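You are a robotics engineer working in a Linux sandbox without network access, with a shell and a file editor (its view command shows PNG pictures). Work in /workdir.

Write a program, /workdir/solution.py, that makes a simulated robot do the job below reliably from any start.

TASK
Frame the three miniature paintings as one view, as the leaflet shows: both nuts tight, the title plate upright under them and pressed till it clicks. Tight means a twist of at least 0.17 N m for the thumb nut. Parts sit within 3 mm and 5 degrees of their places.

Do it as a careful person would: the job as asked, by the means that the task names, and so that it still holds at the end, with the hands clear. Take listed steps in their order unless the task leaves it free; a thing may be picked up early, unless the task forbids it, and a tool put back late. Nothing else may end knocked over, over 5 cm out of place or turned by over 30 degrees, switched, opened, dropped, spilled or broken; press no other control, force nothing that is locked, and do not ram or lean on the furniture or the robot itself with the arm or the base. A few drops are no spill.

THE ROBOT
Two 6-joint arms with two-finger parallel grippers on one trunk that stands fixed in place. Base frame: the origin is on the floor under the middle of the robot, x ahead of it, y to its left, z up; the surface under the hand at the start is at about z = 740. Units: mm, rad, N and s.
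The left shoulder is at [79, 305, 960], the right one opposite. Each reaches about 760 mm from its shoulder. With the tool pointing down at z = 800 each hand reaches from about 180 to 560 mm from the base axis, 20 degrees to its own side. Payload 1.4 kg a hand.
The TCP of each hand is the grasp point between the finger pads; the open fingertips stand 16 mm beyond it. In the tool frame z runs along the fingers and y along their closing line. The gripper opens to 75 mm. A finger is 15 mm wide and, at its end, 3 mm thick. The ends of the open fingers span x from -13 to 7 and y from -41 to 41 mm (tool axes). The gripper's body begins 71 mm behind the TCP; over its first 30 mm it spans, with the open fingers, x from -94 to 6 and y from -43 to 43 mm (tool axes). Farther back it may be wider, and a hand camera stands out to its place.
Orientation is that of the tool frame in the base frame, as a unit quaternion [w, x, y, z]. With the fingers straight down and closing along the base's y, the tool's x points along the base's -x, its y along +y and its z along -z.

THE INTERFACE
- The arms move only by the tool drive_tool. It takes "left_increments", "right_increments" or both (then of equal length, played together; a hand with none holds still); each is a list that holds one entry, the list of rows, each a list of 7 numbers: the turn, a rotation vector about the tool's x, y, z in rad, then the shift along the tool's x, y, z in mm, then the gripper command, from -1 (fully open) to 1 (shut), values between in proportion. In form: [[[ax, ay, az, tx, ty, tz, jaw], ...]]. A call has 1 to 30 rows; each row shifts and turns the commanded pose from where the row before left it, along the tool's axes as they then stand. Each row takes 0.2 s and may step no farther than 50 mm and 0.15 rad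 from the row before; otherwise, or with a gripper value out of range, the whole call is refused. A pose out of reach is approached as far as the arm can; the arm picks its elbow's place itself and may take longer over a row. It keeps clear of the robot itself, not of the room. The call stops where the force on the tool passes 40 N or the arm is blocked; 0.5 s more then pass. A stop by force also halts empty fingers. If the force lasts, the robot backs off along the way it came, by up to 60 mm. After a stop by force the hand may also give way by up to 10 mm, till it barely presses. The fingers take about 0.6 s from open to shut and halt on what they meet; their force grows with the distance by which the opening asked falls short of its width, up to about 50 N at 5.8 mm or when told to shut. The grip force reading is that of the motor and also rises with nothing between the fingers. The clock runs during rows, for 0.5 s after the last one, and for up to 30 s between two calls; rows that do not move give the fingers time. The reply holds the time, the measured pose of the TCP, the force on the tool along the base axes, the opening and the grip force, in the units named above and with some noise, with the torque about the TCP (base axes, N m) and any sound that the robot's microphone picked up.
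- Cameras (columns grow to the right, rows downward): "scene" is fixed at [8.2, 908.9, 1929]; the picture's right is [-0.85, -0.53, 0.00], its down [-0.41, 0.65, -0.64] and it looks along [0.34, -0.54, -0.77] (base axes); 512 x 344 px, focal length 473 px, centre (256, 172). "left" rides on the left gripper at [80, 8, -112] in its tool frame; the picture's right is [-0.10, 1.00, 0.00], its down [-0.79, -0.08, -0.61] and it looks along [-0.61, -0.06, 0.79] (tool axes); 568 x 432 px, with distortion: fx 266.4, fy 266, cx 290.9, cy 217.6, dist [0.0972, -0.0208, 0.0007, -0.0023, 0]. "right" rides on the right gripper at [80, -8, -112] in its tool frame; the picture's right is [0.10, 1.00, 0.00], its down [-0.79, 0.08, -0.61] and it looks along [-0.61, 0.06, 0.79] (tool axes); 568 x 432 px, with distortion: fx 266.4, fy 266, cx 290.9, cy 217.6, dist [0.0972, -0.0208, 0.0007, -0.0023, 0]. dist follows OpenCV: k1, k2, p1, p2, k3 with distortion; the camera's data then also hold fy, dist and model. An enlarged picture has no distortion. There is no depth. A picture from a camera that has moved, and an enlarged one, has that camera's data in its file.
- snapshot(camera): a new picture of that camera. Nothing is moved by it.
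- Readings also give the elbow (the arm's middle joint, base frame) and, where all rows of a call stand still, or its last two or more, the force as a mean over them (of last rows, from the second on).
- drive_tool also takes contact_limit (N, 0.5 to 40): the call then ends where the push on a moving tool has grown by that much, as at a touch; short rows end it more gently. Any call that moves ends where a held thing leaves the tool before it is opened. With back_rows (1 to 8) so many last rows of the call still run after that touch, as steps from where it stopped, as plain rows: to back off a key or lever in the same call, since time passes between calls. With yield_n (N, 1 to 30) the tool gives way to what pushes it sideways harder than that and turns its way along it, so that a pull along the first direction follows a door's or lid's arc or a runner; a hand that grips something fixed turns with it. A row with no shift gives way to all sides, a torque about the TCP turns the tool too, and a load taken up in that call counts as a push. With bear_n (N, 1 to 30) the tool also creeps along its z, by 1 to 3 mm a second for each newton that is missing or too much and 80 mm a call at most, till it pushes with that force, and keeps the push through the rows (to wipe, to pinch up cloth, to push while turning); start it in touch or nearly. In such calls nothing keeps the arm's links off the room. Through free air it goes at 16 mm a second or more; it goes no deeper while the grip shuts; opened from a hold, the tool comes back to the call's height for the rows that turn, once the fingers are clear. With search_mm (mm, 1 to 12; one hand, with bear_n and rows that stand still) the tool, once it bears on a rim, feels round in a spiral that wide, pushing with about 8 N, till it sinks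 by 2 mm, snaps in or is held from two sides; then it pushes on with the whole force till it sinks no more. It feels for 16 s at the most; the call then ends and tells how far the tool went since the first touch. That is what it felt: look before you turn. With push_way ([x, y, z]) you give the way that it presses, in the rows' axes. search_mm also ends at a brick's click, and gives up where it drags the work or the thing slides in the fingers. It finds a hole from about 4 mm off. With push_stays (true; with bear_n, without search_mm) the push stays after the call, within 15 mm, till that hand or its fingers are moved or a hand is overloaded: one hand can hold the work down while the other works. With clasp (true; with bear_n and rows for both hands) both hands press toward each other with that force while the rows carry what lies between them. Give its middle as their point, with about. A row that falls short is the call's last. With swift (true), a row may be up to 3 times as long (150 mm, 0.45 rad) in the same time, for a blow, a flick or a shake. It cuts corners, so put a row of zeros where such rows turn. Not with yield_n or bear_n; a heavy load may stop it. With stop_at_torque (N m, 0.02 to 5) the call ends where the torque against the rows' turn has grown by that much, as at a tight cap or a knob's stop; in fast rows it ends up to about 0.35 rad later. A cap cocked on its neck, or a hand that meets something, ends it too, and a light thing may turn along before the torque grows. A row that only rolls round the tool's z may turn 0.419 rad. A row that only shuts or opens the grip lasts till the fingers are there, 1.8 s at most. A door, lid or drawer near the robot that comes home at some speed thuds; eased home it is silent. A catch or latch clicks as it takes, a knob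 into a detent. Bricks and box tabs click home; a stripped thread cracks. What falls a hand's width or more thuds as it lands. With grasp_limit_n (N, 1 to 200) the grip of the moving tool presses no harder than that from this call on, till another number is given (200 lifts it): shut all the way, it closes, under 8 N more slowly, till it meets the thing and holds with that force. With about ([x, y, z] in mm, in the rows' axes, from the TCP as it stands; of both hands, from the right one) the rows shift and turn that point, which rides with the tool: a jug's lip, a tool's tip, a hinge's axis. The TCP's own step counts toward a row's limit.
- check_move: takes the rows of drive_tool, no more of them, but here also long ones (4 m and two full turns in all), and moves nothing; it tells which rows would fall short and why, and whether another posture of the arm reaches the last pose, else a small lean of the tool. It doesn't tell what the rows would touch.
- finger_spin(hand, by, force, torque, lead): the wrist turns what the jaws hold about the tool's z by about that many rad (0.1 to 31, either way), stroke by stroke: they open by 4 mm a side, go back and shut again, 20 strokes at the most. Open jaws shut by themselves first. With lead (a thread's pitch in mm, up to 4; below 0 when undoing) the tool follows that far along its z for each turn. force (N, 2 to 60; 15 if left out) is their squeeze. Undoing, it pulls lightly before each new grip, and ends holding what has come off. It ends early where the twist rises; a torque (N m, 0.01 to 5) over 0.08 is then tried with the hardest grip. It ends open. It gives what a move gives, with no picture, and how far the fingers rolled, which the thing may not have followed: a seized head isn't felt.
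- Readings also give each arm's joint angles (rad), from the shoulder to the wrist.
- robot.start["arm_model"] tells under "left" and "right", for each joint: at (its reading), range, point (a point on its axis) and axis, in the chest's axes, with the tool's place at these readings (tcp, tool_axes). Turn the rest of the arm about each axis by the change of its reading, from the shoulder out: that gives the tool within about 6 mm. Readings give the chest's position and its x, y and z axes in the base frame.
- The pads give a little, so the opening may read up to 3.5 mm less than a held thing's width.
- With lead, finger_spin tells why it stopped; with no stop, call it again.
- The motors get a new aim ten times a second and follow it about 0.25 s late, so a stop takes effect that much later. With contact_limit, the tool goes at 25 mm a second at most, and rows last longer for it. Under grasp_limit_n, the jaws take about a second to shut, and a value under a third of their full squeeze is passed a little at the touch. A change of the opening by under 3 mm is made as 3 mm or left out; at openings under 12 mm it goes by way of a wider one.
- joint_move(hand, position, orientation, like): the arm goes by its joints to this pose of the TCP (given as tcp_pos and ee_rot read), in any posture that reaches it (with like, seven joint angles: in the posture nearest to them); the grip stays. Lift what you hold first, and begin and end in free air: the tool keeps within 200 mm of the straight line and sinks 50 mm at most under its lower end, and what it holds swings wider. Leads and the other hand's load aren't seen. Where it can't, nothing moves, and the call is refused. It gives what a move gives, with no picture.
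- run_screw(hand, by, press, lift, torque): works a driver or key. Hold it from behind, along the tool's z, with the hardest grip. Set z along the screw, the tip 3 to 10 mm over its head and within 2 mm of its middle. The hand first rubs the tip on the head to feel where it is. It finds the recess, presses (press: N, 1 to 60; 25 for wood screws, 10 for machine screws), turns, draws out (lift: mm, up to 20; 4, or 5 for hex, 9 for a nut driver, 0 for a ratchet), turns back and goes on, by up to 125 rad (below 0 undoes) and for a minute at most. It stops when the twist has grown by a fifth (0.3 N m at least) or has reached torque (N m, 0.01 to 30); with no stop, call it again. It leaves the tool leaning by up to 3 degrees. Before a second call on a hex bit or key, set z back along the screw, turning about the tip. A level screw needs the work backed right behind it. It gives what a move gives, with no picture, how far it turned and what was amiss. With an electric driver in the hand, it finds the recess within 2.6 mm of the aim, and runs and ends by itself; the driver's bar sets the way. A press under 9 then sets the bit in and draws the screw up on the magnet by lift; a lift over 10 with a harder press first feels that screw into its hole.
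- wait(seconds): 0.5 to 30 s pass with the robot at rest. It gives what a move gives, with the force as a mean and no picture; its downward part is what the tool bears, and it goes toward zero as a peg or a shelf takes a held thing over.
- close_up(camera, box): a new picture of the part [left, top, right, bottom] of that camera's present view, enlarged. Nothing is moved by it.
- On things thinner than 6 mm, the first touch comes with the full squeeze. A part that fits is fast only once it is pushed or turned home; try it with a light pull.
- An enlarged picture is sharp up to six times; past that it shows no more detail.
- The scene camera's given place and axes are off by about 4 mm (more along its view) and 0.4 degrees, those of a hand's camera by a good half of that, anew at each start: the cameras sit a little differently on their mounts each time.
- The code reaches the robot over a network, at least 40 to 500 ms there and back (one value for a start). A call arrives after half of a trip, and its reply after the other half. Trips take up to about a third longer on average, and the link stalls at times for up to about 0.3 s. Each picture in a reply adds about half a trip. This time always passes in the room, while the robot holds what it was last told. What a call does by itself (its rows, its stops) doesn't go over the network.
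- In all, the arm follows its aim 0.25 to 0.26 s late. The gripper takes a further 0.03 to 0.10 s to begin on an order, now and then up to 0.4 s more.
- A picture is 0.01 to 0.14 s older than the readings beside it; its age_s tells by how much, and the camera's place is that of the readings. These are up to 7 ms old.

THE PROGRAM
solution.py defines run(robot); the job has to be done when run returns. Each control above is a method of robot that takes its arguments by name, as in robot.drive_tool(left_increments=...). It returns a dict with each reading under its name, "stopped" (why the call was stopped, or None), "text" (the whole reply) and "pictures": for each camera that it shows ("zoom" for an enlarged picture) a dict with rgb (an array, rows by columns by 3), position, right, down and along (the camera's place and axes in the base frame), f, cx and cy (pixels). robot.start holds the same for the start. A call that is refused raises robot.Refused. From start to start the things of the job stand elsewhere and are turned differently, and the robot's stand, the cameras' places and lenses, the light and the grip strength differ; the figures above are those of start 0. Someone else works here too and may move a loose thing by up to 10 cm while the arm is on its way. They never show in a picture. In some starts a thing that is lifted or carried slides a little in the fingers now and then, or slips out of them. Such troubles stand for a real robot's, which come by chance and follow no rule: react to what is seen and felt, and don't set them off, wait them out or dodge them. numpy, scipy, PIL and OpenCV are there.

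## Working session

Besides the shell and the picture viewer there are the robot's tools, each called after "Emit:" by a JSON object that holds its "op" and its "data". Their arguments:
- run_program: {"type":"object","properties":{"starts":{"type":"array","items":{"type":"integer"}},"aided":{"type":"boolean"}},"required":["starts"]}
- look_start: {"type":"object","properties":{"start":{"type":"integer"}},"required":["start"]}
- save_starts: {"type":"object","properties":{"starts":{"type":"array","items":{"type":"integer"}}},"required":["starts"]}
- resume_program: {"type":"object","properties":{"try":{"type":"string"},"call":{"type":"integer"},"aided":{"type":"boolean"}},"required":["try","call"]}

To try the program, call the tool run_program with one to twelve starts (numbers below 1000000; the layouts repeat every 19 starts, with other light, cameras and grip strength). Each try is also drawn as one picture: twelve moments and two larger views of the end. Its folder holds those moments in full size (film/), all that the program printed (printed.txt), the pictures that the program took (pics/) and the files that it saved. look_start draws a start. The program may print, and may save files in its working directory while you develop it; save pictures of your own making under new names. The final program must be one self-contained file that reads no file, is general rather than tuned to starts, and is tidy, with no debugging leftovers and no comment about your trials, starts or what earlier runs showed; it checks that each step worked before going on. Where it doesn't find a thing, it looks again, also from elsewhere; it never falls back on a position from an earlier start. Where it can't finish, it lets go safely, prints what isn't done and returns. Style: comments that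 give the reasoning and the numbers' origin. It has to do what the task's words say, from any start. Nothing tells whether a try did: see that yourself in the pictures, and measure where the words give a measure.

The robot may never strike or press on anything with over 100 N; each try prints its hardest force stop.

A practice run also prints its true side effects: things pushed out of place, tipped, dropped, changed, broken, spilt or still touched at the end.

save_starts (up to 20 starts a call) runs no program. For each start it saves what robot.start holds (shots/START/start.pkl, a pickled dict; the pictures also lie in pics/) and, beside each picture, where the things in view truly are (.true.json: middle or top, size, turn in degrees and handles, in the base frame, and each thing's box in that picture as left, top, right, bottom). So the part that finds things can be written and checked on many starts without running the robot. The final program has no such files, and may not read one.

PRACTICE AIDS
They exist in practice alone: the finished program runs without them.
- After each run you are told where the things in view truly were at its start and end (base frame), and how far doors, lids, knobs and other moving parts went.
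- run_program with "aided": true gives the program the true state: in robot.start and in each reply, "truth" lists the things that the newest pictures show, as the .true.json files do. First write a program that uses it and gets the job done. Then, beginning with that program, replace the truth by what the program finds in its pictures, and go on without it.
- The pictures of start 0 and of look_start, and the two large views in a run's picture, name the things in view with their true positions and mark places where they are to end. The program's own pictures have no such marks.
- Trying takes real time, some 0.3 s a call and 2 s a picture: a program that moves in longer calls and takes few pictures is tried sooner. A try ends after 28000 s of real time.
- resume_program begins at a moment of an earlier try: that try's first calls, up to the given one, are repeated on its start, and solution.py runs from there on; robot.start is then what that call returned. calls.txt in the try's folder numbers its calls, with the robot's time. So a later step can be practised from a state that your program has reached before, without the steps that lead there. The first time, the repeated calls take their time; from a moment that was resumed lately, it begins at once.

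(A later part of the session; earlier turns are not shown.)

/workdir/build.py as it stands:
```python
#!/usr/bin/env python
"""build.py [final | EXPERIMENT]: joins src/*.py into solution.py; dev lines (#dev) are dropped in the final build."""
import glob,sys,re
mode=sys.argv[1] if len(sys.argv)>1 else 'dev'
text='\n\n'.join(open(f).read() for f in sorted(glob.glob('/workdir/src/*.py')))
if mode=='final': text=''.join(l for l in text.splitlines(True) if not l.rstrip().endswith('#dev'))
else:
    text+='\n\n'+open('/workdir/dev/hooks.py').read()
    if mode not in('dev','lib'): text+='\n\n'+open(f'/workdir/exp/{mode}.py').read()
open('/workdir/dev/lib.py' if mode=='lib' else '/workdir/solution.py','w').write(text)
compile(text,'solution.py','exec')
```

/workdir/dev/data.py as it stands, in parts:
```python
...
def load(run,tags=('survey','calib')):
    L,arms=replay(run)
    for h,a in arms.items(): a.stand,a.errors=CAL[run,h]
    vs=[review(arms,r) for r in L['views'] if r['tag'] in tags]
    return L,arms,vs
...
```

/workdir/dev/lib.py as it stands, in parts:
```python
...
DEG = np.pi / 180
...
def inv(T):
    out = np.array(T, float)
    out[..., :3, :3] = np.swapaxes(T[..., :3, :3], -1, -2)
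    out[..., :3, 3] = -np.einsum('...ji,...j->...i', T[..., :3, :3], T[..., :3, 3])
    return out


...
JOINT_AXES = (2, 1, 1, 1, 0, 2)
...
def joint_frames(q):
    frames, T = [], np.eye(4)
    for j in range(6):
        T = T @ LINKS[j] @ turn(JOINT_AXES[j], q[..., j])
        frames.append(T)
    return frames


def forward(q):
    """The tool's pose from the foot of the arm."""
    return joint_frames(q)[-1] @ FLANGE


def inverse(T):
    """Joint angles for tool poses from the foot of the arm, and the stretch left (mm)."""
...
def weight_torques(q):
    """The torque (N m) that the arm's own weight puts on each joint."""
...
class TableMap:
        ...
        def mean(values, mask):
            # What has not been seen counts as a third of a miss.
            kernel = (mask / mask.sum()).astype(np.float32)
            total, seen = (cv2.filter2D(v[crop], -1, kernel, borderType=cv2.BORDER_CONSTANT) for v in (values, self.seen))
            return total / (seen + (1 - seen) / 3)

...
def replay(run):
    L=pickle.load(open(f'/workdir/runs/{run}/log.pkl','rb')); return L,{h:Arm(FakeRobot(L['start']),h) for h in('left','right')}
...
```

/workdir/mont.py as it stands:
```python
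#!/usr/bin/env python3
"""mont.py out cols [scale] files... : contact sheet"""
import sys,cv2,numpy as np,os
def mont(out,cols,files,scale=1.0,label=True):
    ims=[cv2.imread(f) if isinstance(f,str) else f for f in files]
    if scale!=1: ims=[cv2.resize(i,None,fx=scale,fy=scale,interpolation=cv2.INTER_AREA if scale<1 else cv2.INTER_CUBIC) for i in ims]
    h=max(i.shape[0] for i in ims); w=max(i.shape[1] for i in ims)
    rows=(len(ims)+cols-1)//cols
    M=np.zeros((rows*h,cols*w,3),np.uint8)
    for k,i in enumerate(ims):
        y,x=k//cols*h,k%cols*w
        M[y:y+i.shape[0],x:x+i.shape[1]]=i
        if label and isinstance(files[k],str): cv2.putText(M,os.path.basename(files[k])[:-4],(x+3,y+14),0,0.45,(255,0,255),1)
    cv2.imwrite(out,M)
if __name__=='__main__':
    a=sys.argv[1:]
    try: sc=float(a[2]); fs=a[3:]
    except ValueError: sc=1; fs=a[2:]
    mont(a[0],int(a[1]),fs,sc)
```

```bash
cd /workdir && for s in 1 6 15; do echo == $s; grep -v -e route -e sight -e '^ *[0-9]* #[0-9]* find' runs/015_start$s/log.txt | cut -c1-150 | tail -n 75; done
```

```text
== 1
 453 #134 settle [-0.39  0.91  1.57] 1.3 [-0.06  0.21  0.04  0.12  0.03 -0.62]
 455 #135 settle [0.11 0.92 0.73] 1.0 [ 0.05 -0.02  0.22 -0.11 -0.08  0.07]
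 457 #136 settle [-0.71  0.22  0.09] 0.8 [-0.06 -0.02  0.04  0.   -0.08  0.18]
 459 #137 settle [1.36 0.7  0.9 ] 1.6 [ 0.05  0.09  0.16 -0.17  0.32  0.07]
 461 #138 settle [ 0.43 -0.17  0.28] 0.5 [ 0.17 -0.02  0.04 -0.11 -0.25 -0.05]
 463 #139 board 0.85 230 [-0.6 0.0 0.2 | -0.1 -0.0 0.0]
 463 #139 held 0.75 90 [0.0 -0.2 -0.0 | -0.4 -0.0 -0.4] to goal [1.3 0.2 12.1 | -0.5 0.4 -0.4]
 465 #140 settle [-0.09  0.41  1.19] 0.5 [ 0.07 -0.15  0.54 -0.63 -0.2   0.04]
 466 #141 board 0.85 231 [0.1 0.0 0.4 | -0.0 0.0 -0.1]
 466 #141 held 0.75 90 [-0.0 0.1 0.0 | 0.1 -0.1 0.2] to goal [1.2 0.2 12.1 | -0.3 0.3 0.1]
 469 #142 settle [-1.12 -0.42  0.07] 1.2 [-0.1  -0.2   0.37 -0.44 -0.13 -0.09]
 472 #143 settle [-0.24 -1.97 -1.84] 2.0 [ 0.02 -0.2  -0.15 -0.04 -0.13 -0.09]
 474 #144 settle [-0.41 -0.22 -1.51] 0.5 [-0.1  -0.09 -0.2   0.36  0.1   0.08]
 481 #145 lowered [0.4 1.7 4.8 | 0.5 -0.1 -0.0] [-3.1 -0.7  4.4]
 482 #146 board 0.83 221 [0.7 -0.0 0.9 | 0.0 -0.0 -0.1]
 483 #146 held 0.79 91 [0.0 0.1 0.0 | 0.2 -0.0 0.1] to goal [1.8 1.4 5.1 | 0.6 0.1 0.1]
 483 #146 heights [5.19 5.07]
 490 #148 board 0.85 228 [-0.0 0.1 -0.1 | 0.0 -0.0 -0.0]
 490 #148 held 0.76 92 [0.0 -0.2 -0.0 | -0.1 0.1 -0.3] to goal [1.7 -1.2 9.7 | 0.0 0.2 -0.3]
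 493 #149 settle [-0.01 -0.86 -1.86] 1.0 [ 0.05  0.14 -0.8   0.87 -0.12  0.26]
 495 #150 settle [0.76 0.95 2.2 ] 1.2 [ 0.16  0.14  0.29 -0.33 -0.12 -0.2 ]
 497 #151 settle [-0.93  1.52  1.55] 1.9 [-0.07  0.14  0.12  0.13 -0.12 -0.2 ]
 500 #152 settle [ 0.4  -0.92 -0.43] 1.1 [-0.07  0.26 -0.51  0.36  0.28  0.26]
 503 #153 settle [0.65 0.79 0.01] 1.1 [ 0.05 -0.26  0.52 -0.45  0.11  0.2 ]
 505 #154 settle [-0.18  0.48  0.01] 0.6 [-0.07 -0.26  0.52 -0.45  0.11 -0.03]
 506 #155 board 0.86 238 [1.1 -0.2 0.3 | 0.1 -0.0 -0.2]
 506 #155 held 0.77 94 [0.0 -0.0 -0.1 | -0.3 -0.1 0.0] to goal [2.1 0.2 11.4 | -0.6 -0.1 0.0]
 509 #156 settle [ 0.32 -1.86 -2.92] 1.9 [ 0.03 -0.5   0.16 -0.28  0.02  0.01]
 511 #157 settle [-0.12 -0.94 -1.57] 1.0 [-0.03 -0.22 -0.01  0.    0.02 -0.1 ]
 513 #158 settle [-0.14 -0.52  0.9 ] 0.6 [-0.03  0.41 -0.52  0.4   0.02 -0.1 ]
 515 #159 board 0.86 231 [1.1 -0.3 -0.2 | -0.2 0.0 -0.1]
 515 #159 held 0.74 90 [0.0 -0.0 0.0 | 0.1 -0.0 -0.0] to goal [1.0 -0.6 11.5 | 0.1 0.1 0.2]
 518 #160 settle [ 0.42 -0.94  0.38] 1.1 [ 0.03  0.25 -0.34  0.14  0.06 -0.17]
 519 #161 settle [-0.04  0.52  0.65] 0.6 [-0.03  0.13 -0.05  0.14  0.06 -0.17]
 521 #162 board 0.86 241 [0.8 -0.2 0.1 | 0.1 -0.0 -0.2]
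 521 #162 held 0.73 88 [0.0 0.1 0.1 | 0.2 -0.1 0.1] to goal [1.0 0.8 12.7 | 0.6 0.0 0.2]
 523 #163 settle [-0.3   0.58  1.03] 0.7 [-0.09  0.47 -0.57  0.7   0.11 -0.11]
 525 #164 settle [-0.71  2.2   3.4 ] 2.4 [-0.09  0.24  0.46 -0.39 -0.    0.29]
 527 #165 settle [0.55 2.33 2.15] 2.5 [ 0.09  0.19  0.23  0.01 -0.    0.12]
 530 #166 settle [-0.57 -2.1  -2.67] 2.2 [-0.09 -0.44  0.12 -0.28 -0.    0.01]
 532 #167 settle [-0.79 -0.94 -2.04] 1.3 [-0.09 -0.33  0.06  0.01 -0.06 -0.11]
 534 #168 settle [ 0.48 -1.6  -2.82] 1.7 [ 0.09 -0.44  0.06 -0.1  -0.06 -0.11]
 536 #169 settle [-0.25  0.55  2.21] 0.7 [-0.03  0.47 -0.28  0.24 -0.   -0.11]
 538 #170 settle [-1.47 -0.26  1.41] 1.5 [-0.2   0.36 -0.28  0.13 -0.    0.29]
 544 #171 lowered [-0.2 1.3 4.3 | 0.5 0.0 -0.3] [-1.6 -0.1  4.9]
 546 #172 board 0.83 210 [-0.2 0.3 0.6 | 0.0 0.0 -0.0]
 546 #172 held 0.77 90 [0.0 -0.1 0.0 | -0.1 0.1 -0.1] to goal [0.2 0.7 4.9 | 0.3 0.2 -0.2]
 546 #172 heights [4.97 4.77]
 552 #174 board 0.84 226 [0.9 -0.2 -0.4 | 0.1 0.0 -0.1]
 552 #174 held 0.73 91 [-0.0 -0.0 0.0 | -0.2 0.1 -0.1] to goal [0.1 -1.7 10.5 | -0.7 0.3 -0.3]
 555 #175 settle [-0.51 -1.03 -0.95] 1.3 [ 0.01 -0.29  0.24 -0.42 -0.21  0.35]
 557 #176 settle [ 0.24 -0.03 -0.56] 0.3 [ 0.07 -0.01 -0.16  0.21 -0.09  0.17]
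 559 #177 board 0.86 236 [-0.6 0.4 -0.1 | 0.0 -0.0 -0.0]
 559 #177 held 0.75 90 [0.0 0.1 -0.0 | -0.0 -0.1 0.2] to goal [0.3 -0.4 11.2 | -0.1 0.2 0.1]
 565 #178 lowered [-1.3 3.0 6.8 | 0.8 0.1 0.3] [-5.6  0.   5.7]
 566 #179 board 0.86 227 [-0.4 0.3 1.2 | 0.1 -0.0 -0.0]
 566 #179 held 0.76 90 [-0.0 0.0 0.1 | 0.2 0.1 -0.1] to goal [0.3 3.1 7.3 | 1.0 0.3 0.3]
 566 #179 heights [7.46 7.15]
 572 #181 board 0.85 234 [-0.7 0.2 -0.0 | 0.0 -0.0 0.1]
 572 #181 held 0.75 90 [-0.0 0.0 -0.1 | 0.1 -0.0 0.1] to goal [0.8 0.3 12.0 | 0.4 0.1 0.4]
 575 #182 settle [0.66 0.12 0.99] 0.7 [ 0.08  0.26 -0.21  0.16  0.03 -0.09]
 576 #183 board 0.85 228 [-0.9 0.3 -0.5 | 0.1 -0.0 0.2]
 577 #183 held 0.76 91 [-0.0 -0.0 0.0 | -0.0 0.1 -0.1] to goal [1.1 -0.0 12.1 | 0.2 0.2 0.1]
 579 #184 settle [-0.48  0.11  0.99] 0.5 [-0.05  0.27 -0.25  0.25 -0.03 -0.12]
 580 #185 board 0.86 234 [-0.6 0.3 -0.1 | 0.1 -0.0 0.1]
 580 #185 held 0.75 91 [0.0 0.1 -0.1 | -0.0 -0.2 0.1] to goal [1.2 0.3 12.6 | 0.2 0.1 0.2]
 582 #186 settle [-0.2   0.42  0.8 ] 0.5 [-0.07  0.26 -0.23  0.3   0.11 -0.08]
 584 #187 board 0.85 230 [-0.5 0.3 -0.3 | -0.0 -0.0 0.1]
 584 #187 held 0.76 91 [-0.0 0.0 0.0 | 0.1 0.1 0.1] to goal [1.2 0.4 12.2 | 0.3 0.1 0.3]
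 586 #188 settle [-0.18  0.36  0.62] 0.5 [-0.05  0.25 -0.28  0.37  0.06 -0.17]
 591 #189 lowered [0.6 1.9 4.7 | 0.8 -0.0 0.2] [-2.4  0.3  3.2]
 593 #190 board 0.83 220 [-0.5 0.4 0.7 | 0.0 -0.1 0.0]
 593 #190 held 0.78 91 [0.1 0.1 -0.0 | 0.2 -0.2 0.2] to goal [1.4 1.2 4.9 | 0.8 0.1 0.4]
 593 #190 heights [4.95 4.9 ]
 598 #191 SETBACK the green painting would not go on
== 6
  95 #29 board 0.81 4 [486.6 -55.6 732.4 | -0.8 -0.1 -90.5]
  96 #29 board 0.92 5 [476.5 -46.4 734.9 | -0.8 0.1 -89.7]
 123 #35 misfit [1.41 2.44 1.4  2.07 1.39 1.64 1.06 1.87]
 160 #42 misfit [1.19 1.78 1.5  1.17 2.66 1.71 2.55]
 171 #42 STATE survey
 171 #42 PLAN yellow painting ('right', True, '1.1', '[14.5 -0.0 21.5 | 180.0 20.0 -0.0]', '[-76.0 0.0 14.0 | 0.0 0.0 0.0]')
 196 #45 look yellow painting 0.81 147 [0.2 -0.3 0.5 | -0.1 0.0 0.2]
 198 #46 settle [-1.94  1.12  2.96] 2.2 [ 0.11  0.14  0.51 -0.34 -0.23  0.19]
 200 #47 settle [-0.66 -0.54  0.47] 0.9 [-0.    0.14 -0.12  0.12 -0.23  0.19]
 201 #48 settle [-0.22 -0.78 16.48] 0.8 [ 0.03  1.88  0.67 -2.51 -0.23  0.16]
 203 #49 settle [-0.66 -0.54 16.47] 0.9 [ 0.03  1.88  0.67 -2.4  -0.23  0.16]
 204 #50 settle [-0.66 -0.54 16.47] 0.9 [ 0.03  1.88  0.67 -2.4  -0.23  0.16]
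 205 #51 settle [-0.66 -0.54 16.47] 0.9 [ 0.03  1.88  0.67 -2.4  -0.23  0.16]
 206 #52 settle [-0.01  0.3  16.59] 0.3 [ 0.03  1.88  0.67 -2.4   0.11 -0.07]
 208 #53 gripped yellow painting 0.0 [-0.83  0.01 16.  ]
 208 #53 SETBACK the fingers missed the yellow painting
== 15
 228 #61 settle [-0.23 -0.3  -0.68] 0.4 [ 0.02 -0.05 -0.06  0.04 -0.18 -0.08]
 234 #62 lowered [0.7 0.9 -1.0 | 0.0 -0.3 0.0] [-0.7  1.   4.1]
 236 #63 board 0.75 241 [-0.1 0.0 0.6 | -0.0 -0.1 0.0]
 236 #63 held 0.82 74 [-0.1 0.1 0.0 | 0.4 0.2 -0.0] to goal [-1.0 0.6 -0.2 | 0.7 -0.1 0.1]
 236 #63 heights [-0.28 -0.16]
 243 #66 board 0.78 273 [0.3 -0.7 -0.0 | -0.0 -0.1 0.0]
 243 #66 SEATED yellow painting 0.86 118 [-0.8 0.7 -0.5 | 0.4 -0.5 -0.1]
 243 #66 STATE yellow painting
 243 #66 PLAN blue painting ('right', True, '1.2', '[-13.6 0.0 21.3 | 180.0 15.0 180.0]', '[0.0 0.0 14.0 | 0.0 0.0 0.0]')
 252 #68 look blue painting 0.74 130 [1.2 -0.5 0.6 | -0.0 0.7 -0.0]
 255 #69 settle [ 0.99 -0.94  4.06] 1.4 [ 0.14  0.85 -0.75  0.18 -0.03 -0.04]
 257 #70 settle [1.81 1.48 5.36] 2.3 [ 0.07  0.55  0.11 -0.1   0.03  0.08]
 259 #71 settle [-0.61 -0.6  -1.16] 0.9 [-0.04  0.1  -0.47  0.3   0.03  0.08]
 261 #72 gripped blue painting 49.3 [-1.87  0.56 -3.19]
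 280 #75 board 0.81 203 [-0.6 0.3 0.3 | 0.5 0.2 -0.1]
 280 #75 held 0.93 56 [0.3 0.6 -2.6 | -0.2 0.7 0.2] to goal [0.7 1.1 36.3 | 0.5 0.4 0.4]
 286 #76 settle [-0.85  1.19  3.57] 1.5 [-0.11  0.41  0.12 -0.24  0.05  0.24]
 288 #77 settle [ 0.12 -0.8  -1.8 ] 0.9 [ 0.01 -0.16 -0.16  0.16 -0.07 -0.16]
 291 #78 settle [ 0.34  0.13 -0.67] 0.4 [ 0.06 -0.16  0.12 -0.07 -0.07 -0.05]
 292 #79 board 0.80 163 [-1.4 0.3 0.5 | 0.4 0.1 0.1]
 292 #79 held 0.73 55 [-0.2 -0.0 0.8 | 0.4 -1.2 0.1] to goal [-0.2 -1.7 11.1 | 0.2 -1.1 0.2]
 296 #80 settle [0.17 0.79 0.64] 0.8 [-0.14 -0.23  0.56 -0.51  0.39  0.16]
 299 #81 settle [ 0.22 -0.2  -2.25] 0.3 [ 0.09 -0.23 -0.13  0.29 -0.18 -0.13]
 301 #82 settle [ 0.38 -0.83 -1.37] 0.9 [ 0.09 -0.12 -0.13  0.06 -0.18 -0.13]
 303 #83 settle [-0.37 -0.63 -1.72] 0.8 [-0.03  0.05 -0.53  0.58 -0.12 -0.13]
 305 #84 settle [-0.21 -1.4  -0.  ] 1.5 [-0.14  0.05 -0.13 -0.23  0.11  0.33]
 308 #85 settle [-0.21  2.07  2.26] 2.2 [-0.03 -0.06  0.67 -0.51  0.11  0.27]
 310 #86 settle [ 0.04  1.12 -1.33] 1.3 [ 0.09  0.05 -0.41  0.81 -0.12 -0.42]
 313 #87 settle [ 1.22 -0.25  1.11] 1.2 [ 0.09  0.05  0.16 -0.4   0.11 -0.07]
 314 #88 board 0.79 166 [2.5 0.1 -0.7 | 0.3 0.1 0.2]
 314 #88 held 0.82 67 [0.2 0.0 0.0 | -0.1 0.0 -0.0] to goal [5.3 -1.6 12.6 | -0.2 0.1 -0.0]
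 317 #89 settle [2.81 0.31 1.46] 2.8 [ 0.35  0.2  -0.01 -0.2   0.02 -0.23]
 318 #90 settle [-0.08 -0.45  1.32] 0.5 [-0.05  0.08  0.16 -0.43  0.02  0.17]
 320 #91 board 0.81 167 [0.3 -0.3 0.0 | 0.2 0.1 -0.0]
 320 #91 held 0.75 61 [-0.0 0.1 -0.0 | 0.1 0.0 0.1] to goal [-1.5 -1.1 13.4 | 0.1 0.1 -0.3]
 322 #92 settle [-0.5   1.3   1.61] 1.5 [-0.03  0.13  0.16 -0.08 -0.01  0.25]
 324 #93 settle [-0.66 -1.52 -0.84] 1.7 [-0.15  0.13 -0.47  0.21 -0.01  0.25]
 327 #94 settle [-0.62  1.59  1.47] 1.7 [-0.03 -0.04  0.44 -0.25 -0.01 -0.04]
 329 #95 settle [-0.3   0.36 -0.14] 0.5 [-0.03  0.02 -0.07  0.15 -0.01 -0.04]
 334 #96 lowered [1.7 2.7 0.1 | 0.5 -0.5 0.2] [-0.9 -0.9  3.8]
 336 #97 board 0.77 156 [-1.6 0.6 0.7 | 0.1 0.2 0.1]
 336 #97 held 0.71 31 [0.3 -0.1 -0.1 | 0.0 0.1 -0.0] to goal [0.4 0.2 0.3 | 0.4 -0.4 0.3]
 336 #97 heights [0.14 0.48]
 344 #100 board 0.81 174 [-0.4 1.2 -0.5 | 0.8 0.1 -0.0]
 344 #100 SEATED blue painting 0.76 67 [1.6 -0.5 -0.4 | 0.9 0.2 0.2]
 344 #100 STATE blue painting
 344 #100 PLAN green painting ('right', True, '1.4', '[-16.1 0.0 21.5 | 180.0 30.0 180.0]', '[76.0 0.0 14.0 | 0.0 0.0 0.0]')
 356 #102 look green painting 0.59 156 [0.1 0.0 -0.0 | 0.5 0.1 -0.4]
 358 #103 settle [-0.62  0.75  2.97] 1.0 [-0.04  0.26  0.12 -0.18  0.12 -0.28]
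 361 #104 settle [-0.25  0.5   3.26] 0.6 [-0.03  0.44 -0.17 -0.06  0.12 -0.17]
 362 #105 settle [0.41 0.77 1.45] 0.9 [ 0.03  0.44 -0.63  0.45  0.12 -0.17]
 366 #106 gripped green painting 49.3 [ 0.1  -0.39  0.2 ]
 396 #110 board 0.68 189 [-3.0 0.3 1.5 | 0.3 0.1 0.2]
 396 #110 held 0.80 69 [-0.9 0.4 -0.2 | 0.3 1.2 -0.0] to goal [-4.6 -1.1 36.6 | 0.5 1.1 0.6]
 403 #111 settle [-1.3   0.58  2.07] 1.4 [-0.11  0.14  0.28 -0.42 -0.15  0.27]
 405 #112 settle [ 0.3   0.58 -0.23] 0.7 [ 0.06  0.2  -0.41  0.55 -0.04 -0.13]
 407 #113 board 0.72 140 [-1.6 0.5 0.7 | 0.4 0.0 -0.0]
 407 #113 held 0.74 46 [0.3 -0.1 0.6 | 0.0 -1.0 -0.1] to goal [2.0 -1.5 11.7 | 0.4 -0.7 -0.2]
 412 #114 settle [ 0.45 -0.38 -0.24] 0.6 [-0.18  0.02 -0.26  0.11  0.48  0.33]
 413 #115 board 0.72 134 [-1.6 0.2 0.8 | 0.4 0.1 0.0]
 413 #115 held 0.74 47 [-0.0 -0.1 -0.0 | -0.0 0.0 -0.0] to goal [1.0 -2.0 11.2 | 0.2 -0.4 -0.2]
 416 #116 settle [ 0.23 -0.07 -0.23] 0.2 [-0.22 -0.03 -0.17  0.09  0.51  0.32]
 418 #117 board 0.73 138 [-2.6 0.3 1.3 | 0.4 0.1 0.0]
 418 #117 held 0.75 46 [-0.1 -0.0 0.1 | 0.0 -0.0 -0.0] to goal [-0.3 -2.0 11.2 | 0.2 -0.4 -0.2]
 421 #118 settle [ 0.55  0.26 -2.01] 0.7 [-0.04 -0.29 -0.05  0.32  0.25 -0.3 ]
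 423 #119 settle [ 0.7  -0.19 -1.47] 0.7 [-0.04 -0.29  0.06 -0.02  0.25  0.16]
 426 #120 settle [ 0.28 -1.1  -0.77] 1.2 [-0.04  0.11 -0.45  0.27  0.08 -0.02]
 429 #121 settle [-0.25  0.2   0.62] 0.4 [ 0.02 -0.    0.18 -0.25 -0.15  0.16]
 435 #122 lowered [-0.6 1.6 -0.3 | 0.4 0.2 -0.2] [1.1 0.2 2.3]
 436 #123 board 0.72 129 [-2.1 1.0 1.2 | 0.2 0.1 0.2]
 436 #123 held 0.64 33 [1.4 0.4 -0.7 | 0.4 -0.6 -0.2] to goal [2.1 0.0 -0.5 | 0.6 -0.4 -0.4]
 436 #123 heights [-0.71 -0.38]
 445 #126 board 0.71 213 [-0.4 0.4 0.2 | 0.2 0.1 0.1]
 445 #126 SEATED green painting 0.71 98 [2.0 -0.1 -1.0 | 0.9 -0.3 -0.1]
 445 #126 SETBACK the green painting does not lie right
```

```bash
cd /workdir && ls runs/015_start6/fits | tail -5; ls runs/015_start6 runs/015_start6/film; tail -30 runs/015_start6/calls.txt | cut -c1-200; ./py - <<'E'
import pickle,numpy as np
np.set_printoptions(precision=2,suppress=True,linewidth=170)
L=pickle.load(open('/workdir/runs/015_start6/log.pkl','rb'))
for c in L['calls'][-12:]:
    r=c['reply'];h=c['hand']
    print(c['n'],h,len(c['rows']),c['rows'][-1,-1].round(2),r[h+'_opening'],r[h+'_force'],r[h+'_tcp_pos'],c['aim'][:3,3],r['time'])
E
```

```text
035_board.jpg
038_board.jpg
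040_board.jpg
042_board.jpg
045_yellow_painting.jpg
runs/015_start6:
calls.txt
film
film.png
fits
log.pkl
log.txt
pics
printed.txt
solution.py
start.pkl
state

runs/015_start6/film:
00_0s.png
01_7s.png
02_19s.png
03_26s.png
04_38s.png
05_44s.png
06_60s.png
07_71s.png
08_82s.png
09_102s.png
10_116s.png
11_117s.png
24 41.0 s drive_tool
25 41.3 s snapshot
26 44.3 s drive_tool
27 44.7 s snapshot
28 45.1 s close_up
29 48.4 s drive_tool
30 55.1 s drive_tool
31 55.4 s close_up
32 59.9 s drive_tool
33 60.3 s close_up
34 64.1 s drive_tool
35 64.4 s close_up
36 70.9 s drive_tool
37 77.2 s drive_tool
38 77.6 s close_up
39 82.0 s drive_tool
40 82.3 s close_up
41 86.8 s drive_tool
42 87.1 s close_up
43 102.1 s drive_tool
44 106.9 s drive_tool
45 107.2 s close_up
46 109.2 s drive_tool
47 110.2 s drive_tool
48 111.4 s drive_tool
49 112.4 s drive_tool
50 113.5 s drive_tool
51 114.6 s drive_tool
52 115.6 s drive_tool
53 117.1 s drive_tool
39 left 16 -1.0 75.0 [1.4, -1.1, 0.6] [422.3, 88.1, 914.3] [422.66  87.51 915.84] 82.0
41 left 16 -1.0 75.0 [5.6, -2.8, 1.0] [431.3, 26.6, 918.3] [429.86  25.9  919.6 ] 86.8
43 left 17 -1.0 75.0 [1.1, 0.4, 0.6] [187.5, 488.9, 985.5] [186.23 488.39 987.01] 102.1
44 right 20 -0.65 62.1 [3.8, 6.6, -1.5] [284.6, 82.4, 798.9] [285.3   81.41 796.98] 106.9
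46 right 4 -0.65 62.1 [0.5, 0.6, 1.0] [285.8, 83.3, 782.1] [285.13  81.94 779.22] 109.2
47 right 1 -0.65 62.1 [0.2, 0.8, 0.0] [285.1, 82.3, 779.9] [283.92  80.04 776.24] 110.2
48 right 4 -0.65 62.1 [0.3, 0.5, 0.6] [285.0, 82.2, 779.9] [283.7   80.13 760.23] 111.4
49 right 1 -0.65 62.1 [0.4, 0.5, 0.2] [285.0, 82.2, 779.8] [282.2   76.28 744.03] 112.4
50 right 1 -0.65 62.1 [0.6, 0.6, 0.9] [285.0, 82.2, 779.8] [280.5   72.06 741.72] 113.5
51 right 1 -0.65 62.1 [0.1, 0.0, 0.9] [285.0, 82.2, 779.8] [280.42  70.87 741.28] 114.6
52 right 1 -0.65 62.1 [0.5, 1.9, 0.0] [285.3, 81.9, 779.8] [280.8   70.55 741.37] 115.6
53 right 1 1.0 0.0 [-1.1, -1.6, 0.7] [285.4, 81.8, 779.1] [280.8   70.55 741.37] 117.1
```

```bash
cd /workdir && ./py - <<'E'
import pickle,numpy as np
np.set_printoptions(precision=2,suppress=True,linewidth=170)
L=pickle.load(open('/workdir/runs/015_start6/log.pkl','rb'))
for c in L['calls'][-7:-4]:
    print(c['reply']['text']); print(c['q']*57.3); print()
print(L['start']['arm_model']['right'])
E
```

```text
time: 110.2
left_tcp_pos: [187.1, 488.9, 985.6]
left_ee_rot: [-0.063, -0.455, 0.888, -0.02]
left_force: [1.1, 1.4, 0.5]
left_moment: [0.0, -0.01, 0.04]
left_opening: 75.0
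left_gripper_force: 0.2
left_joint angles: [-0.96, 0.115, 0.0, 1.712, 1.445, 1.595, -0.01]
left_elbow: [88.9, 341.0, 1222.0]
right_tcp_pos: [285.1, 82.3, 779.9]
right_ee_rot: [0.169, 0.306, 0.936, -0.05]
right_force: [0.2, 0.8, 0.0]
right_moment: [-0.02, 0.01, 0.0]
right_opening: 62.1
right_gripper_force: 0.0
right_joint angles: [1.077, 0.855, 0.0, 1.4, 0.927, 1.923, 1.714]
right_elbow: [163.9, -107.1, 1133.3]
right joints allow a turn about the tool's z of: [0.175, 0.0]
chest position: [0.1, -0.1, 960.0]
chest axes: [[1.0, 0.0, 0.0], [0.0, 1.0, 0.0], [0.0, 0.0, 1.0]]
[ 61.71  48.99  80.22  53.12 -20.18 -98.21]

time: 111.4
left_tcp_pos: [187.1, 488.9, 985.6]
left_ee_rot: [-0.063, -0.455, 0.888, -0.02]
left_force: [1.0, 0.3, 0.1]
left_moment: [0.05, 0.0, 0.05]
left_opening: 75.0
left_gripper_force: 0.0
left_joint angles: [-0.96, 0.115, 0.0, 1.712, 1.445, 1.595, -0.01]
left_elbow: [88.9, 341.0, 1222.0]
right_tcp_pos: [285.0, 82.2, 779.9]
right_ee_rot: [0.17, 0.306, 0.936, -0.05]
right_force: [0.3, 0.5, 0.6]
right_moment: [0.03, 0.0, -0.03]
right_opening: 62.1
right_gripper_force: 0.1
right_joint angles: [1.077, 0.855, 0.0, 1.4, 0.929, 1.923, 1.714]
right_elbow: [163.9, -107.1, 1133.3]
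right hand out of reach, approached as far as the arm can: row 2 (row 2: the arm would meet the robot's body; short by 6.0 mm and 0.0 rad)
right joints allow a turn about the tool's z of: [0.175, 0.0]
chest position: [0.1, -0.1, 960.0]
chest axes: [[1.0, 0.0, 0.0], [0.0, 1.0, 0.0], [0.0, 0.0, 1.0]]
[ 61.71  48.99  80.22  53.23 -20.18 -98.21]

time: 112.4
left_tcp_pos: [187.1, 488.8, 985.6]
left_ee_rot: [-0.063, -0.455, 0.888, -0.02]
left_force: [0.3, 1.6, 0.2]
left_moment: [0.07, -0.06, 0.02]
left_opening: 75.0
left_gripper_force: 0.0
left_joint angles: [-0.96, 0.115, 0.0, 1.712, 1.445, 1.595, -0.01]
left_elbow: [88.9, 341.0, 1222.0]
right_tcp_pos: [285.0, 82.2, 779.8]
right_ee_rot: [0.17, 0.306, 0.936, -0.05]
right_force: [0.4, 0.5, 0.2]
right_moment: [-0.01, 0.04, 0.03]
right_opening: 62.1
right_gripper_force: 0.0
right_joint angles: [1.077, 0.855, 0.0, 1.4, 0.927, 1.923, 1.714]
right_elbow: [163.9, -107.1, 1133.3]
right hand out of reach, approached as far as the arm can: row 1 (row 1: the arm would meet the robot's body; short by 16.0 mm and 0.017 rad)
right joints allow a turn about the tool's z of: [0.175, 0.0]
chest position: [0.1, -0.1, 960.0]
chest axes: [[1.0, 0.0, 0.0], [0.0, 1.0, 0.0], [0.0, 0.0, 1.0]]
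[ 61.71  48.99  80.22  53.12 -20.18 -98.21]

{'at': [0.56287, 0.31172, 0.0, 1.53816, 1.29329, 1.56661, 0.56252], 'range': [[-2.58309, 3.01942], [-1.53589, 2.05949], [0.0, 0.0], [0.03491, 3.05433], [-1.53589, 1.53589], [0.03491, 3.10669], [-2.05949, 2.05949]], 'point': [[60.0, -300.0, -40.9], [76.9, -289.3, 0.0], [76.9, -289.3, 0.0], [145.4, -246.1, 251.3], [358.5, -111.6, 241.5], [391.8, -90.6, 167.4], [358.3, -111.6, 132.2]], 'axis': [[0.0, 0.0, 1.0], [-0.5337, 0.8457, 0.0], [0.0, 0.0, 0.0], [-0.5337, 0.8457, 0.0], [-0.5337, 0.8457, 0.0], [-0.8457, -0.5337, 0.0015], [-0.0035, 0.0028, -1.0]], 'slides': [False, False, False, False, False, False, False], 'tcp': [313.9, -111.2, 1.4], 'tool_axes': [[-1.0, -0.0004, 0.0035], [-0.0004, 1.0, 0.0028], [-0.0035, 0.0028, -1.0]]}
```

View /workdir/runs/015_start6/film/10_116s.png

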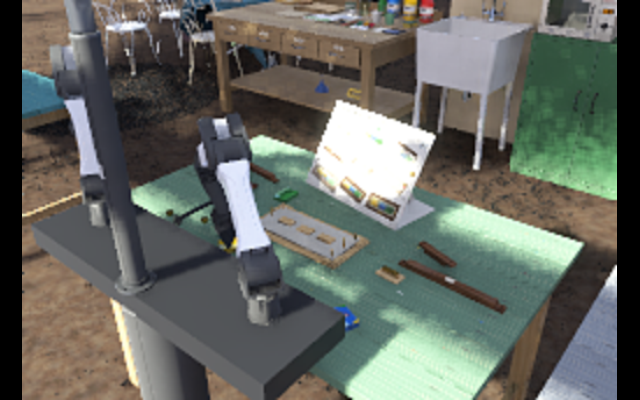

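```bash
cd /workdir && grep -v -e route -e sight -e '^ *[0-9]* #[0-9]* find' -e settle runs/015_start1/log.txt | cut -c1-150 | sed -n 5,62p; cd runs/015_start1/fits; ls | tail -52 | head -20; cd ../../..; ./mont.py /tmp/a.jpg 2 runs/015_start1/fits/{146_held*,146_board*,141_held*,172_held*}
```

```text
 151 #42 STATE survey
 152 #42 PLAN yellow painting ('left', False, '3.1', '[-0.1 0.0 20.6 | 180.0 5.0 -0.0]', '[-60.0 -190.0 0.0 | 0.0 0.0 -80.0]')
 174 #44 look yellow painting 0.87 155 [2.3 0.1 -0.7 | -0.2 -0.8 0.2]
 182 #48 gripped yellow painting 49.2 [-0.1  -0.41 -0.19]
 206 #54 PLAN yellow painting ('right', True, '0.3', '[11.9 -0.0 20.6 | 180.0 5.0 -0.0]', '[-76.0 0.0 14.0 | 0.0 0.0 0.0]')
 220 #57 look yellow painting 0.91 155 [-3.8 -0.4 -1.2 | 0.1 -0.8 -0.2]
 230 #62 gripped yellow painting 49.2 [-1.15  1.66 -0.54]
 248 #65 board 0.77 247 [1.5 -0.2 1.7 | 0.0 -0.2 0.2]
 248 #65 held 0.77 51 [-2.1 -0.1 -1.1 | -0.4 -0.0 0.0] to goal [-4.0 -2.6 37.2 | 0.1 -0.1 0.1]
 258 #68 board 0.77 253 [0.6 0.1 0.5 | 0.1 -0.1 0.1]
 258 #68 held 0.76 62 [0.0 0.3 0.5 | 0.4 0.6 -0.1] to goal [0.4 -1.9 10.6 | 0.5 0.5 -0.1]
 263 #71 board 0.77 256 [-0.1 -0.4 0.3 | 0.1 -0.0 0.1]
 263 #71 held 0.75 61 [-0.1 -0.0 -0.0 | 0.1 0.0 -0.0] to goal [0.1 -0.9 11.4 | 0.2 0.2 -0.2]
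 268 #72 lowered [-0.4 0.4 -0.9 | -0.2 -0.0 -0.2] [-0.5 -1.2  2.1]
 269 #73 board 0.77 249 [-0.4 0.3 0.6 | 0.1 -0.0 -0.1]
 269 #73 held 0.80 62 [-0.2 -0.1 -0.3 | -0.0 0.1 0.1] to goal [-0.4 0.1 -0.1 | -0.0 0.1 -0.1]
 269 #73 heights [-0.07 -0.14]
 276 #76 board 0.77 241 [0.2 0.2 -0.1 | 0.1 -0.0 -0.0]
 276 #76 SEATED yellow painting 0.81 100 [-0.0 0.4 -0.3 | 0.6 -0.7 0.0]
 276 #76 STATE yellow painting
 277 #76 PLAN blue painting ('right', True, '0.4', '[-1.0 0.0 20.0 | 180.0 0.0 -0.0]', '[0.0 0.0 14.0 | 0.0 0.0 0.0]')
 283 #78 look blue painting 0.72 127 [1.8 -0.3 1.2 | 0.4 -1.1 0.2]
 294 #83 gripped blue painting 49.2 [ 0.96 -1.4  -1.13]
 309 #86 board 0.78 239 [0.6 0.0 0.1 | -0.0 -0.1 0.0]
 309 #86 held 0.80 66 [-1.0 -0.1 -1.2 | -0.6 -0.1 0.3] to goal [-1.8 -1.8 34.9 | -0.3 -0.2 0.2]
 321 #91 board 0.79 212 [0.7 -0.5 0.2 | 0.0 -0.1 0.1]
 321 #91 held 0.71 63 [0.0 0.0 0.7 | -0.4 0.5 -0.1] to goal [-0.2 -1.0 11.9 | -0.1 0.7 -0.0]
 331 #96 board 0.80 212 [-1.0 0.4 -0.0 | 0.0 0.0 -0.2]
 331 #96 held 0.70 60 [0.1 0.0 -0.0 | 0.3 -0.0 -0.1] to goal [2.8 -0.6 10.3 | 0.4 -0.3 -0.4]
 340 #101 board 0.80 210 [-1.1 0.4 0.1 | 0.0 -0.1 -0.1]
 340 #101 held 0.72 62 [0.0 -0.0 -0.1 | -0.2 0.1 0.0] to goal [-0.4 -0.7 11.2 | 0.0 0.1 0.2]
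 345 #102 lowered [-0.6 1.3 -0.4 | 0.3 -0.1 0.3] [-0.9 -0.3  2.7]
 347 #103 board 0.81 209 [-0.7 0.2 0.7 | -0.0 -0.1 -0.1]
 347 #103 held 0.77 63 [0.0 0.2 0.2 | 0.7 0.2 -0.1] to goal [-0.5 0.3 0.9 | 1.1 0.1 0.2]
 347 #103 heights [0.93 0.89]
 353 #106 board 0.81 225 [-0.6 0.5 -0.5 | 0.0 -0.1 -0.1]
 353 #106 SEATED blue painting 0.79 100 [-0.4 0.5 0.1 | 1.1 -0.7 0.1]
 353 #106 STATE blue painting
 353 #106 PLAN green painting ('right', True, '0.4', '[1.9 0.0 20.3 | 180.0 -5.0 180.0]', '[76.0 0.0 14.0 | 0.0 0.0 0.0]')
 359 #108 look green painting 0.71 177 [-0.3 -0.3 1.0 | 0.2 0.9 -0.1]
 370 #112 gripped green painting 49.2 [-1.33 -0.23 -1.28]
 403 #116 board 0.85 220 [-0.8 0.6 0.4 | -0.2 -0.0 0.1]
 403 #116 held 0.66 89 [0.5 -0.2 0.3 | 0.1 -1.0 -0.2] to goal [0.5 -3.3 32.8 | -0.9 -0.9 0.1]
 418 #121 board 0.85 230 [1.4 -0.4 0.7 | -0.2 -0.1 -0.2]
 418 #121 held 0.75 89 [0.2 0.1 0.1 | 0.0 0.0 -0.1] to goal [1.5 -0.4 10.5 | -0.1 0.5 0.0]
 427 #125 board 0.85 229 [1.1 -0.2 0.4 | -0.1 -0.0 -0.2]
 427 #125 held 0.79 93 [0.2 0.1 -0.1 | -0.0 -0.2 0.1] to goal [1.3 -0.4 10.4 | -0.1 -0.2 0.4]
 431 #127 board 0.83 225 [0.4 0.0 0.1 | -0.1 -0.0 -0.1]
 431 #127 held 0.76 92 [-0.0 0.1 0.1 | 0.2 0.0 0.2] to goal [0.8 0.0 11.1 | 0.0 0.0 0.6]
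 438 #128 lowered [-0.1 1.2 4.0 | 0.2 -0.1 0.6] [-2.8  0.1  4.3]
 440 #129 board 0.84 222 [0.1 0.2 0.8 | -0.1 -0.0 -0.1]
 440 #129 held 0.79 91 [0.1 -0.0 -0.1 | -0.1 -0.1 -0.1] to goal [0.6 0.7 4.6 | 0.1 0.0 0.6]
 440 #129 heights [4.6  4.58]
 446 #131 board 0.86 236 [-0.5 0.0 -0.2 | -0.2 -0.0 0.0]
 446 #131 held 0.75 91 [-0.1 0.0 0.0 | 0.1 0.0 0.1] to goal [0.6 -0.6 12.4 | -0.1 0.0 0.6]
 450 #133 board 0.86 233 [-0.8 0.3 0.1 | -0.1 -0.0 0.1]
 450 #133 held 0.75 91 [-0.1 0.1 0.1 | 0.2 0.2 0.1] to goal [0.6 0.5 12.5 | 0.3 0.2 0.7]
 463 #139 board 0.85 230 [-0.6 0.0 0.2 | -0.1 -0.0 0.0]
101_held_blue_painting.jpg
103_board.jpg
103_held_blue_painting.jpg
106_board.jpg
106_seated_blue_painting.jpg
108_green_painting.jpg
116_board.jpg
116_held_green_painting.jpg
121_board.jpg
121_held_green_painting.jpg
125_board.jpg
125_held_green_painting.jpg
127_board.jpg
127_held_green_painting.jpg
129_board.jpg
129_held_green_painting.jpg
131_board.jpg
131_held_green_painting.jpg
133_board.jpg
133_held_green_painting.jpg
```

View /tmp/a.jpg

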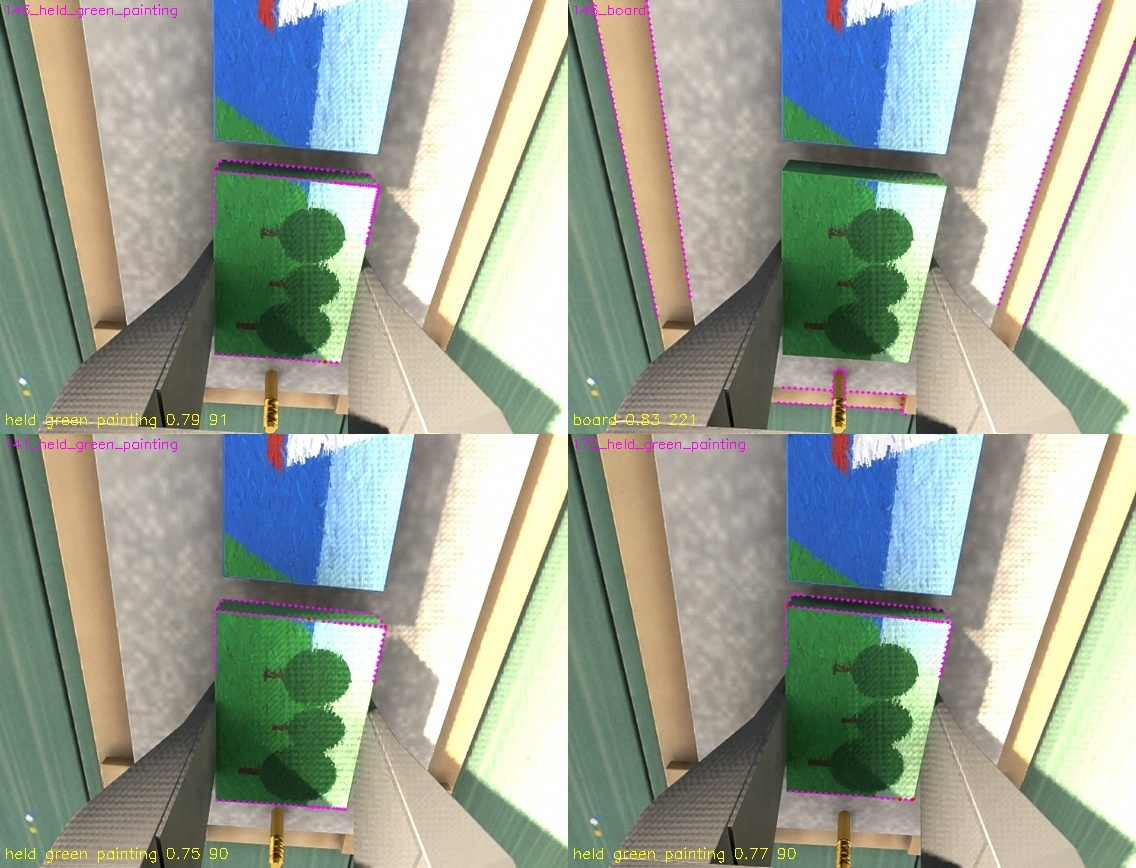

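```bash
cd /workdir && cat > /tmp/k1.py <<'E'
from lib import *
import glob
R=[]
for run in ['015_start1','015_start15','015_start6']:
    L,arms=replay(run)
    for c in L['calls']:
        a=arms[c['hand']];h=c['hand'];r=c['reply']
        if 'out of reach' in r['text'] or r['stopped']: continue
        qc=inverse(inv(a.foot)@c['aim'])[0];q=c['q']
        fr=joint_frames(q);T=forward(q)
        J=np.array([np.r_[np.cross(f[:3,JOINT_AXES[j]],T[:3,3]-f[:3,3])/1000,f[:3,JOINT_AXES[j]]] for j,f in enumerate(fr)])
        tau=J@np.r_[r[h+'_force'],r[h+'_moment']]
        R.append(np.r_[qc-q,tau,weight_torques(q),len(c['rows'])])
R=np.array(R);print(len(R))
for j in range(6):
    A=np.c_[R[:,j],np.ones(len(R)),R[:,12+j]]
    x=np.linalg.lstsq(A,-R[:,6+j],rcond=None)[0]
    print(j,x,np.std(A@x+R[:,6+j]),np.std(R[:,6+j]),np.corrcoef(R[:,j],R[:,6+j])[0,1], 'lag sd deg',R[:,j].std()/DEG,R[:,j].mean()/DEG)
import matplotlib; matplotlib.use('Agg'); import matplotlib.pyplot as P
f,ax=P.subplots(2,3,figsize=(13,7))
for j in range(6): ax.flat[j].plot(R[:,j]/DEG,-R[:,6+j],'.')
P.savefig('/tmp/a.png')
E
./build.py lib; ./py /tmp/k1.py
```

```text
247
0 [ 1.18 -0.01  0.  ] 0.2720063118368086 0.2720258111822896 -0.011973253426362372 lag sd deg 0.15749921230671898 0.0033499723500724395
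1 [17.07  0.09 -0.02] 0.5619252145173073 0.5889964202789294 -0.29402680183118707 lag sd deg 0.604078033197431 0.07839900549092103
2 [17.99  0.43 -0.12] 0.9958027932522139 1.0111042525408913 -0.16191772708670168 lag sd deg 0.5002290268648505 0.04609730572111711
3 [ 1.62 -0.13 -0.21] 0.7619396444228418 0.7645344669012717 -0.01995582462158931 lag sd deg 0.6331832977908722 -0.13356497290477906
4 [ 2.55  0.   -0.07] 0.10966105303562722 0.11049324510259202 -0.10355305890016472 lag sd deg 0.21674445939724474 0.036934417363954516
5 [2.16 0.01 0.99] 0.12624402451251712 0.1265788218259386 -0.05438664854874232 lag sd deg 0.21555259573343766 0.006156789552896746Traceback (most recent call last):
  File "/tmp/k1.py", line 19, in <module>
    import matplotlib; matplotlib.use('Agg'); import matplotlib.pyplot as P
    ^^^^^^^^^^^^^^^^^
ModuleNotFoundError: No module named 'matplotlib'
```

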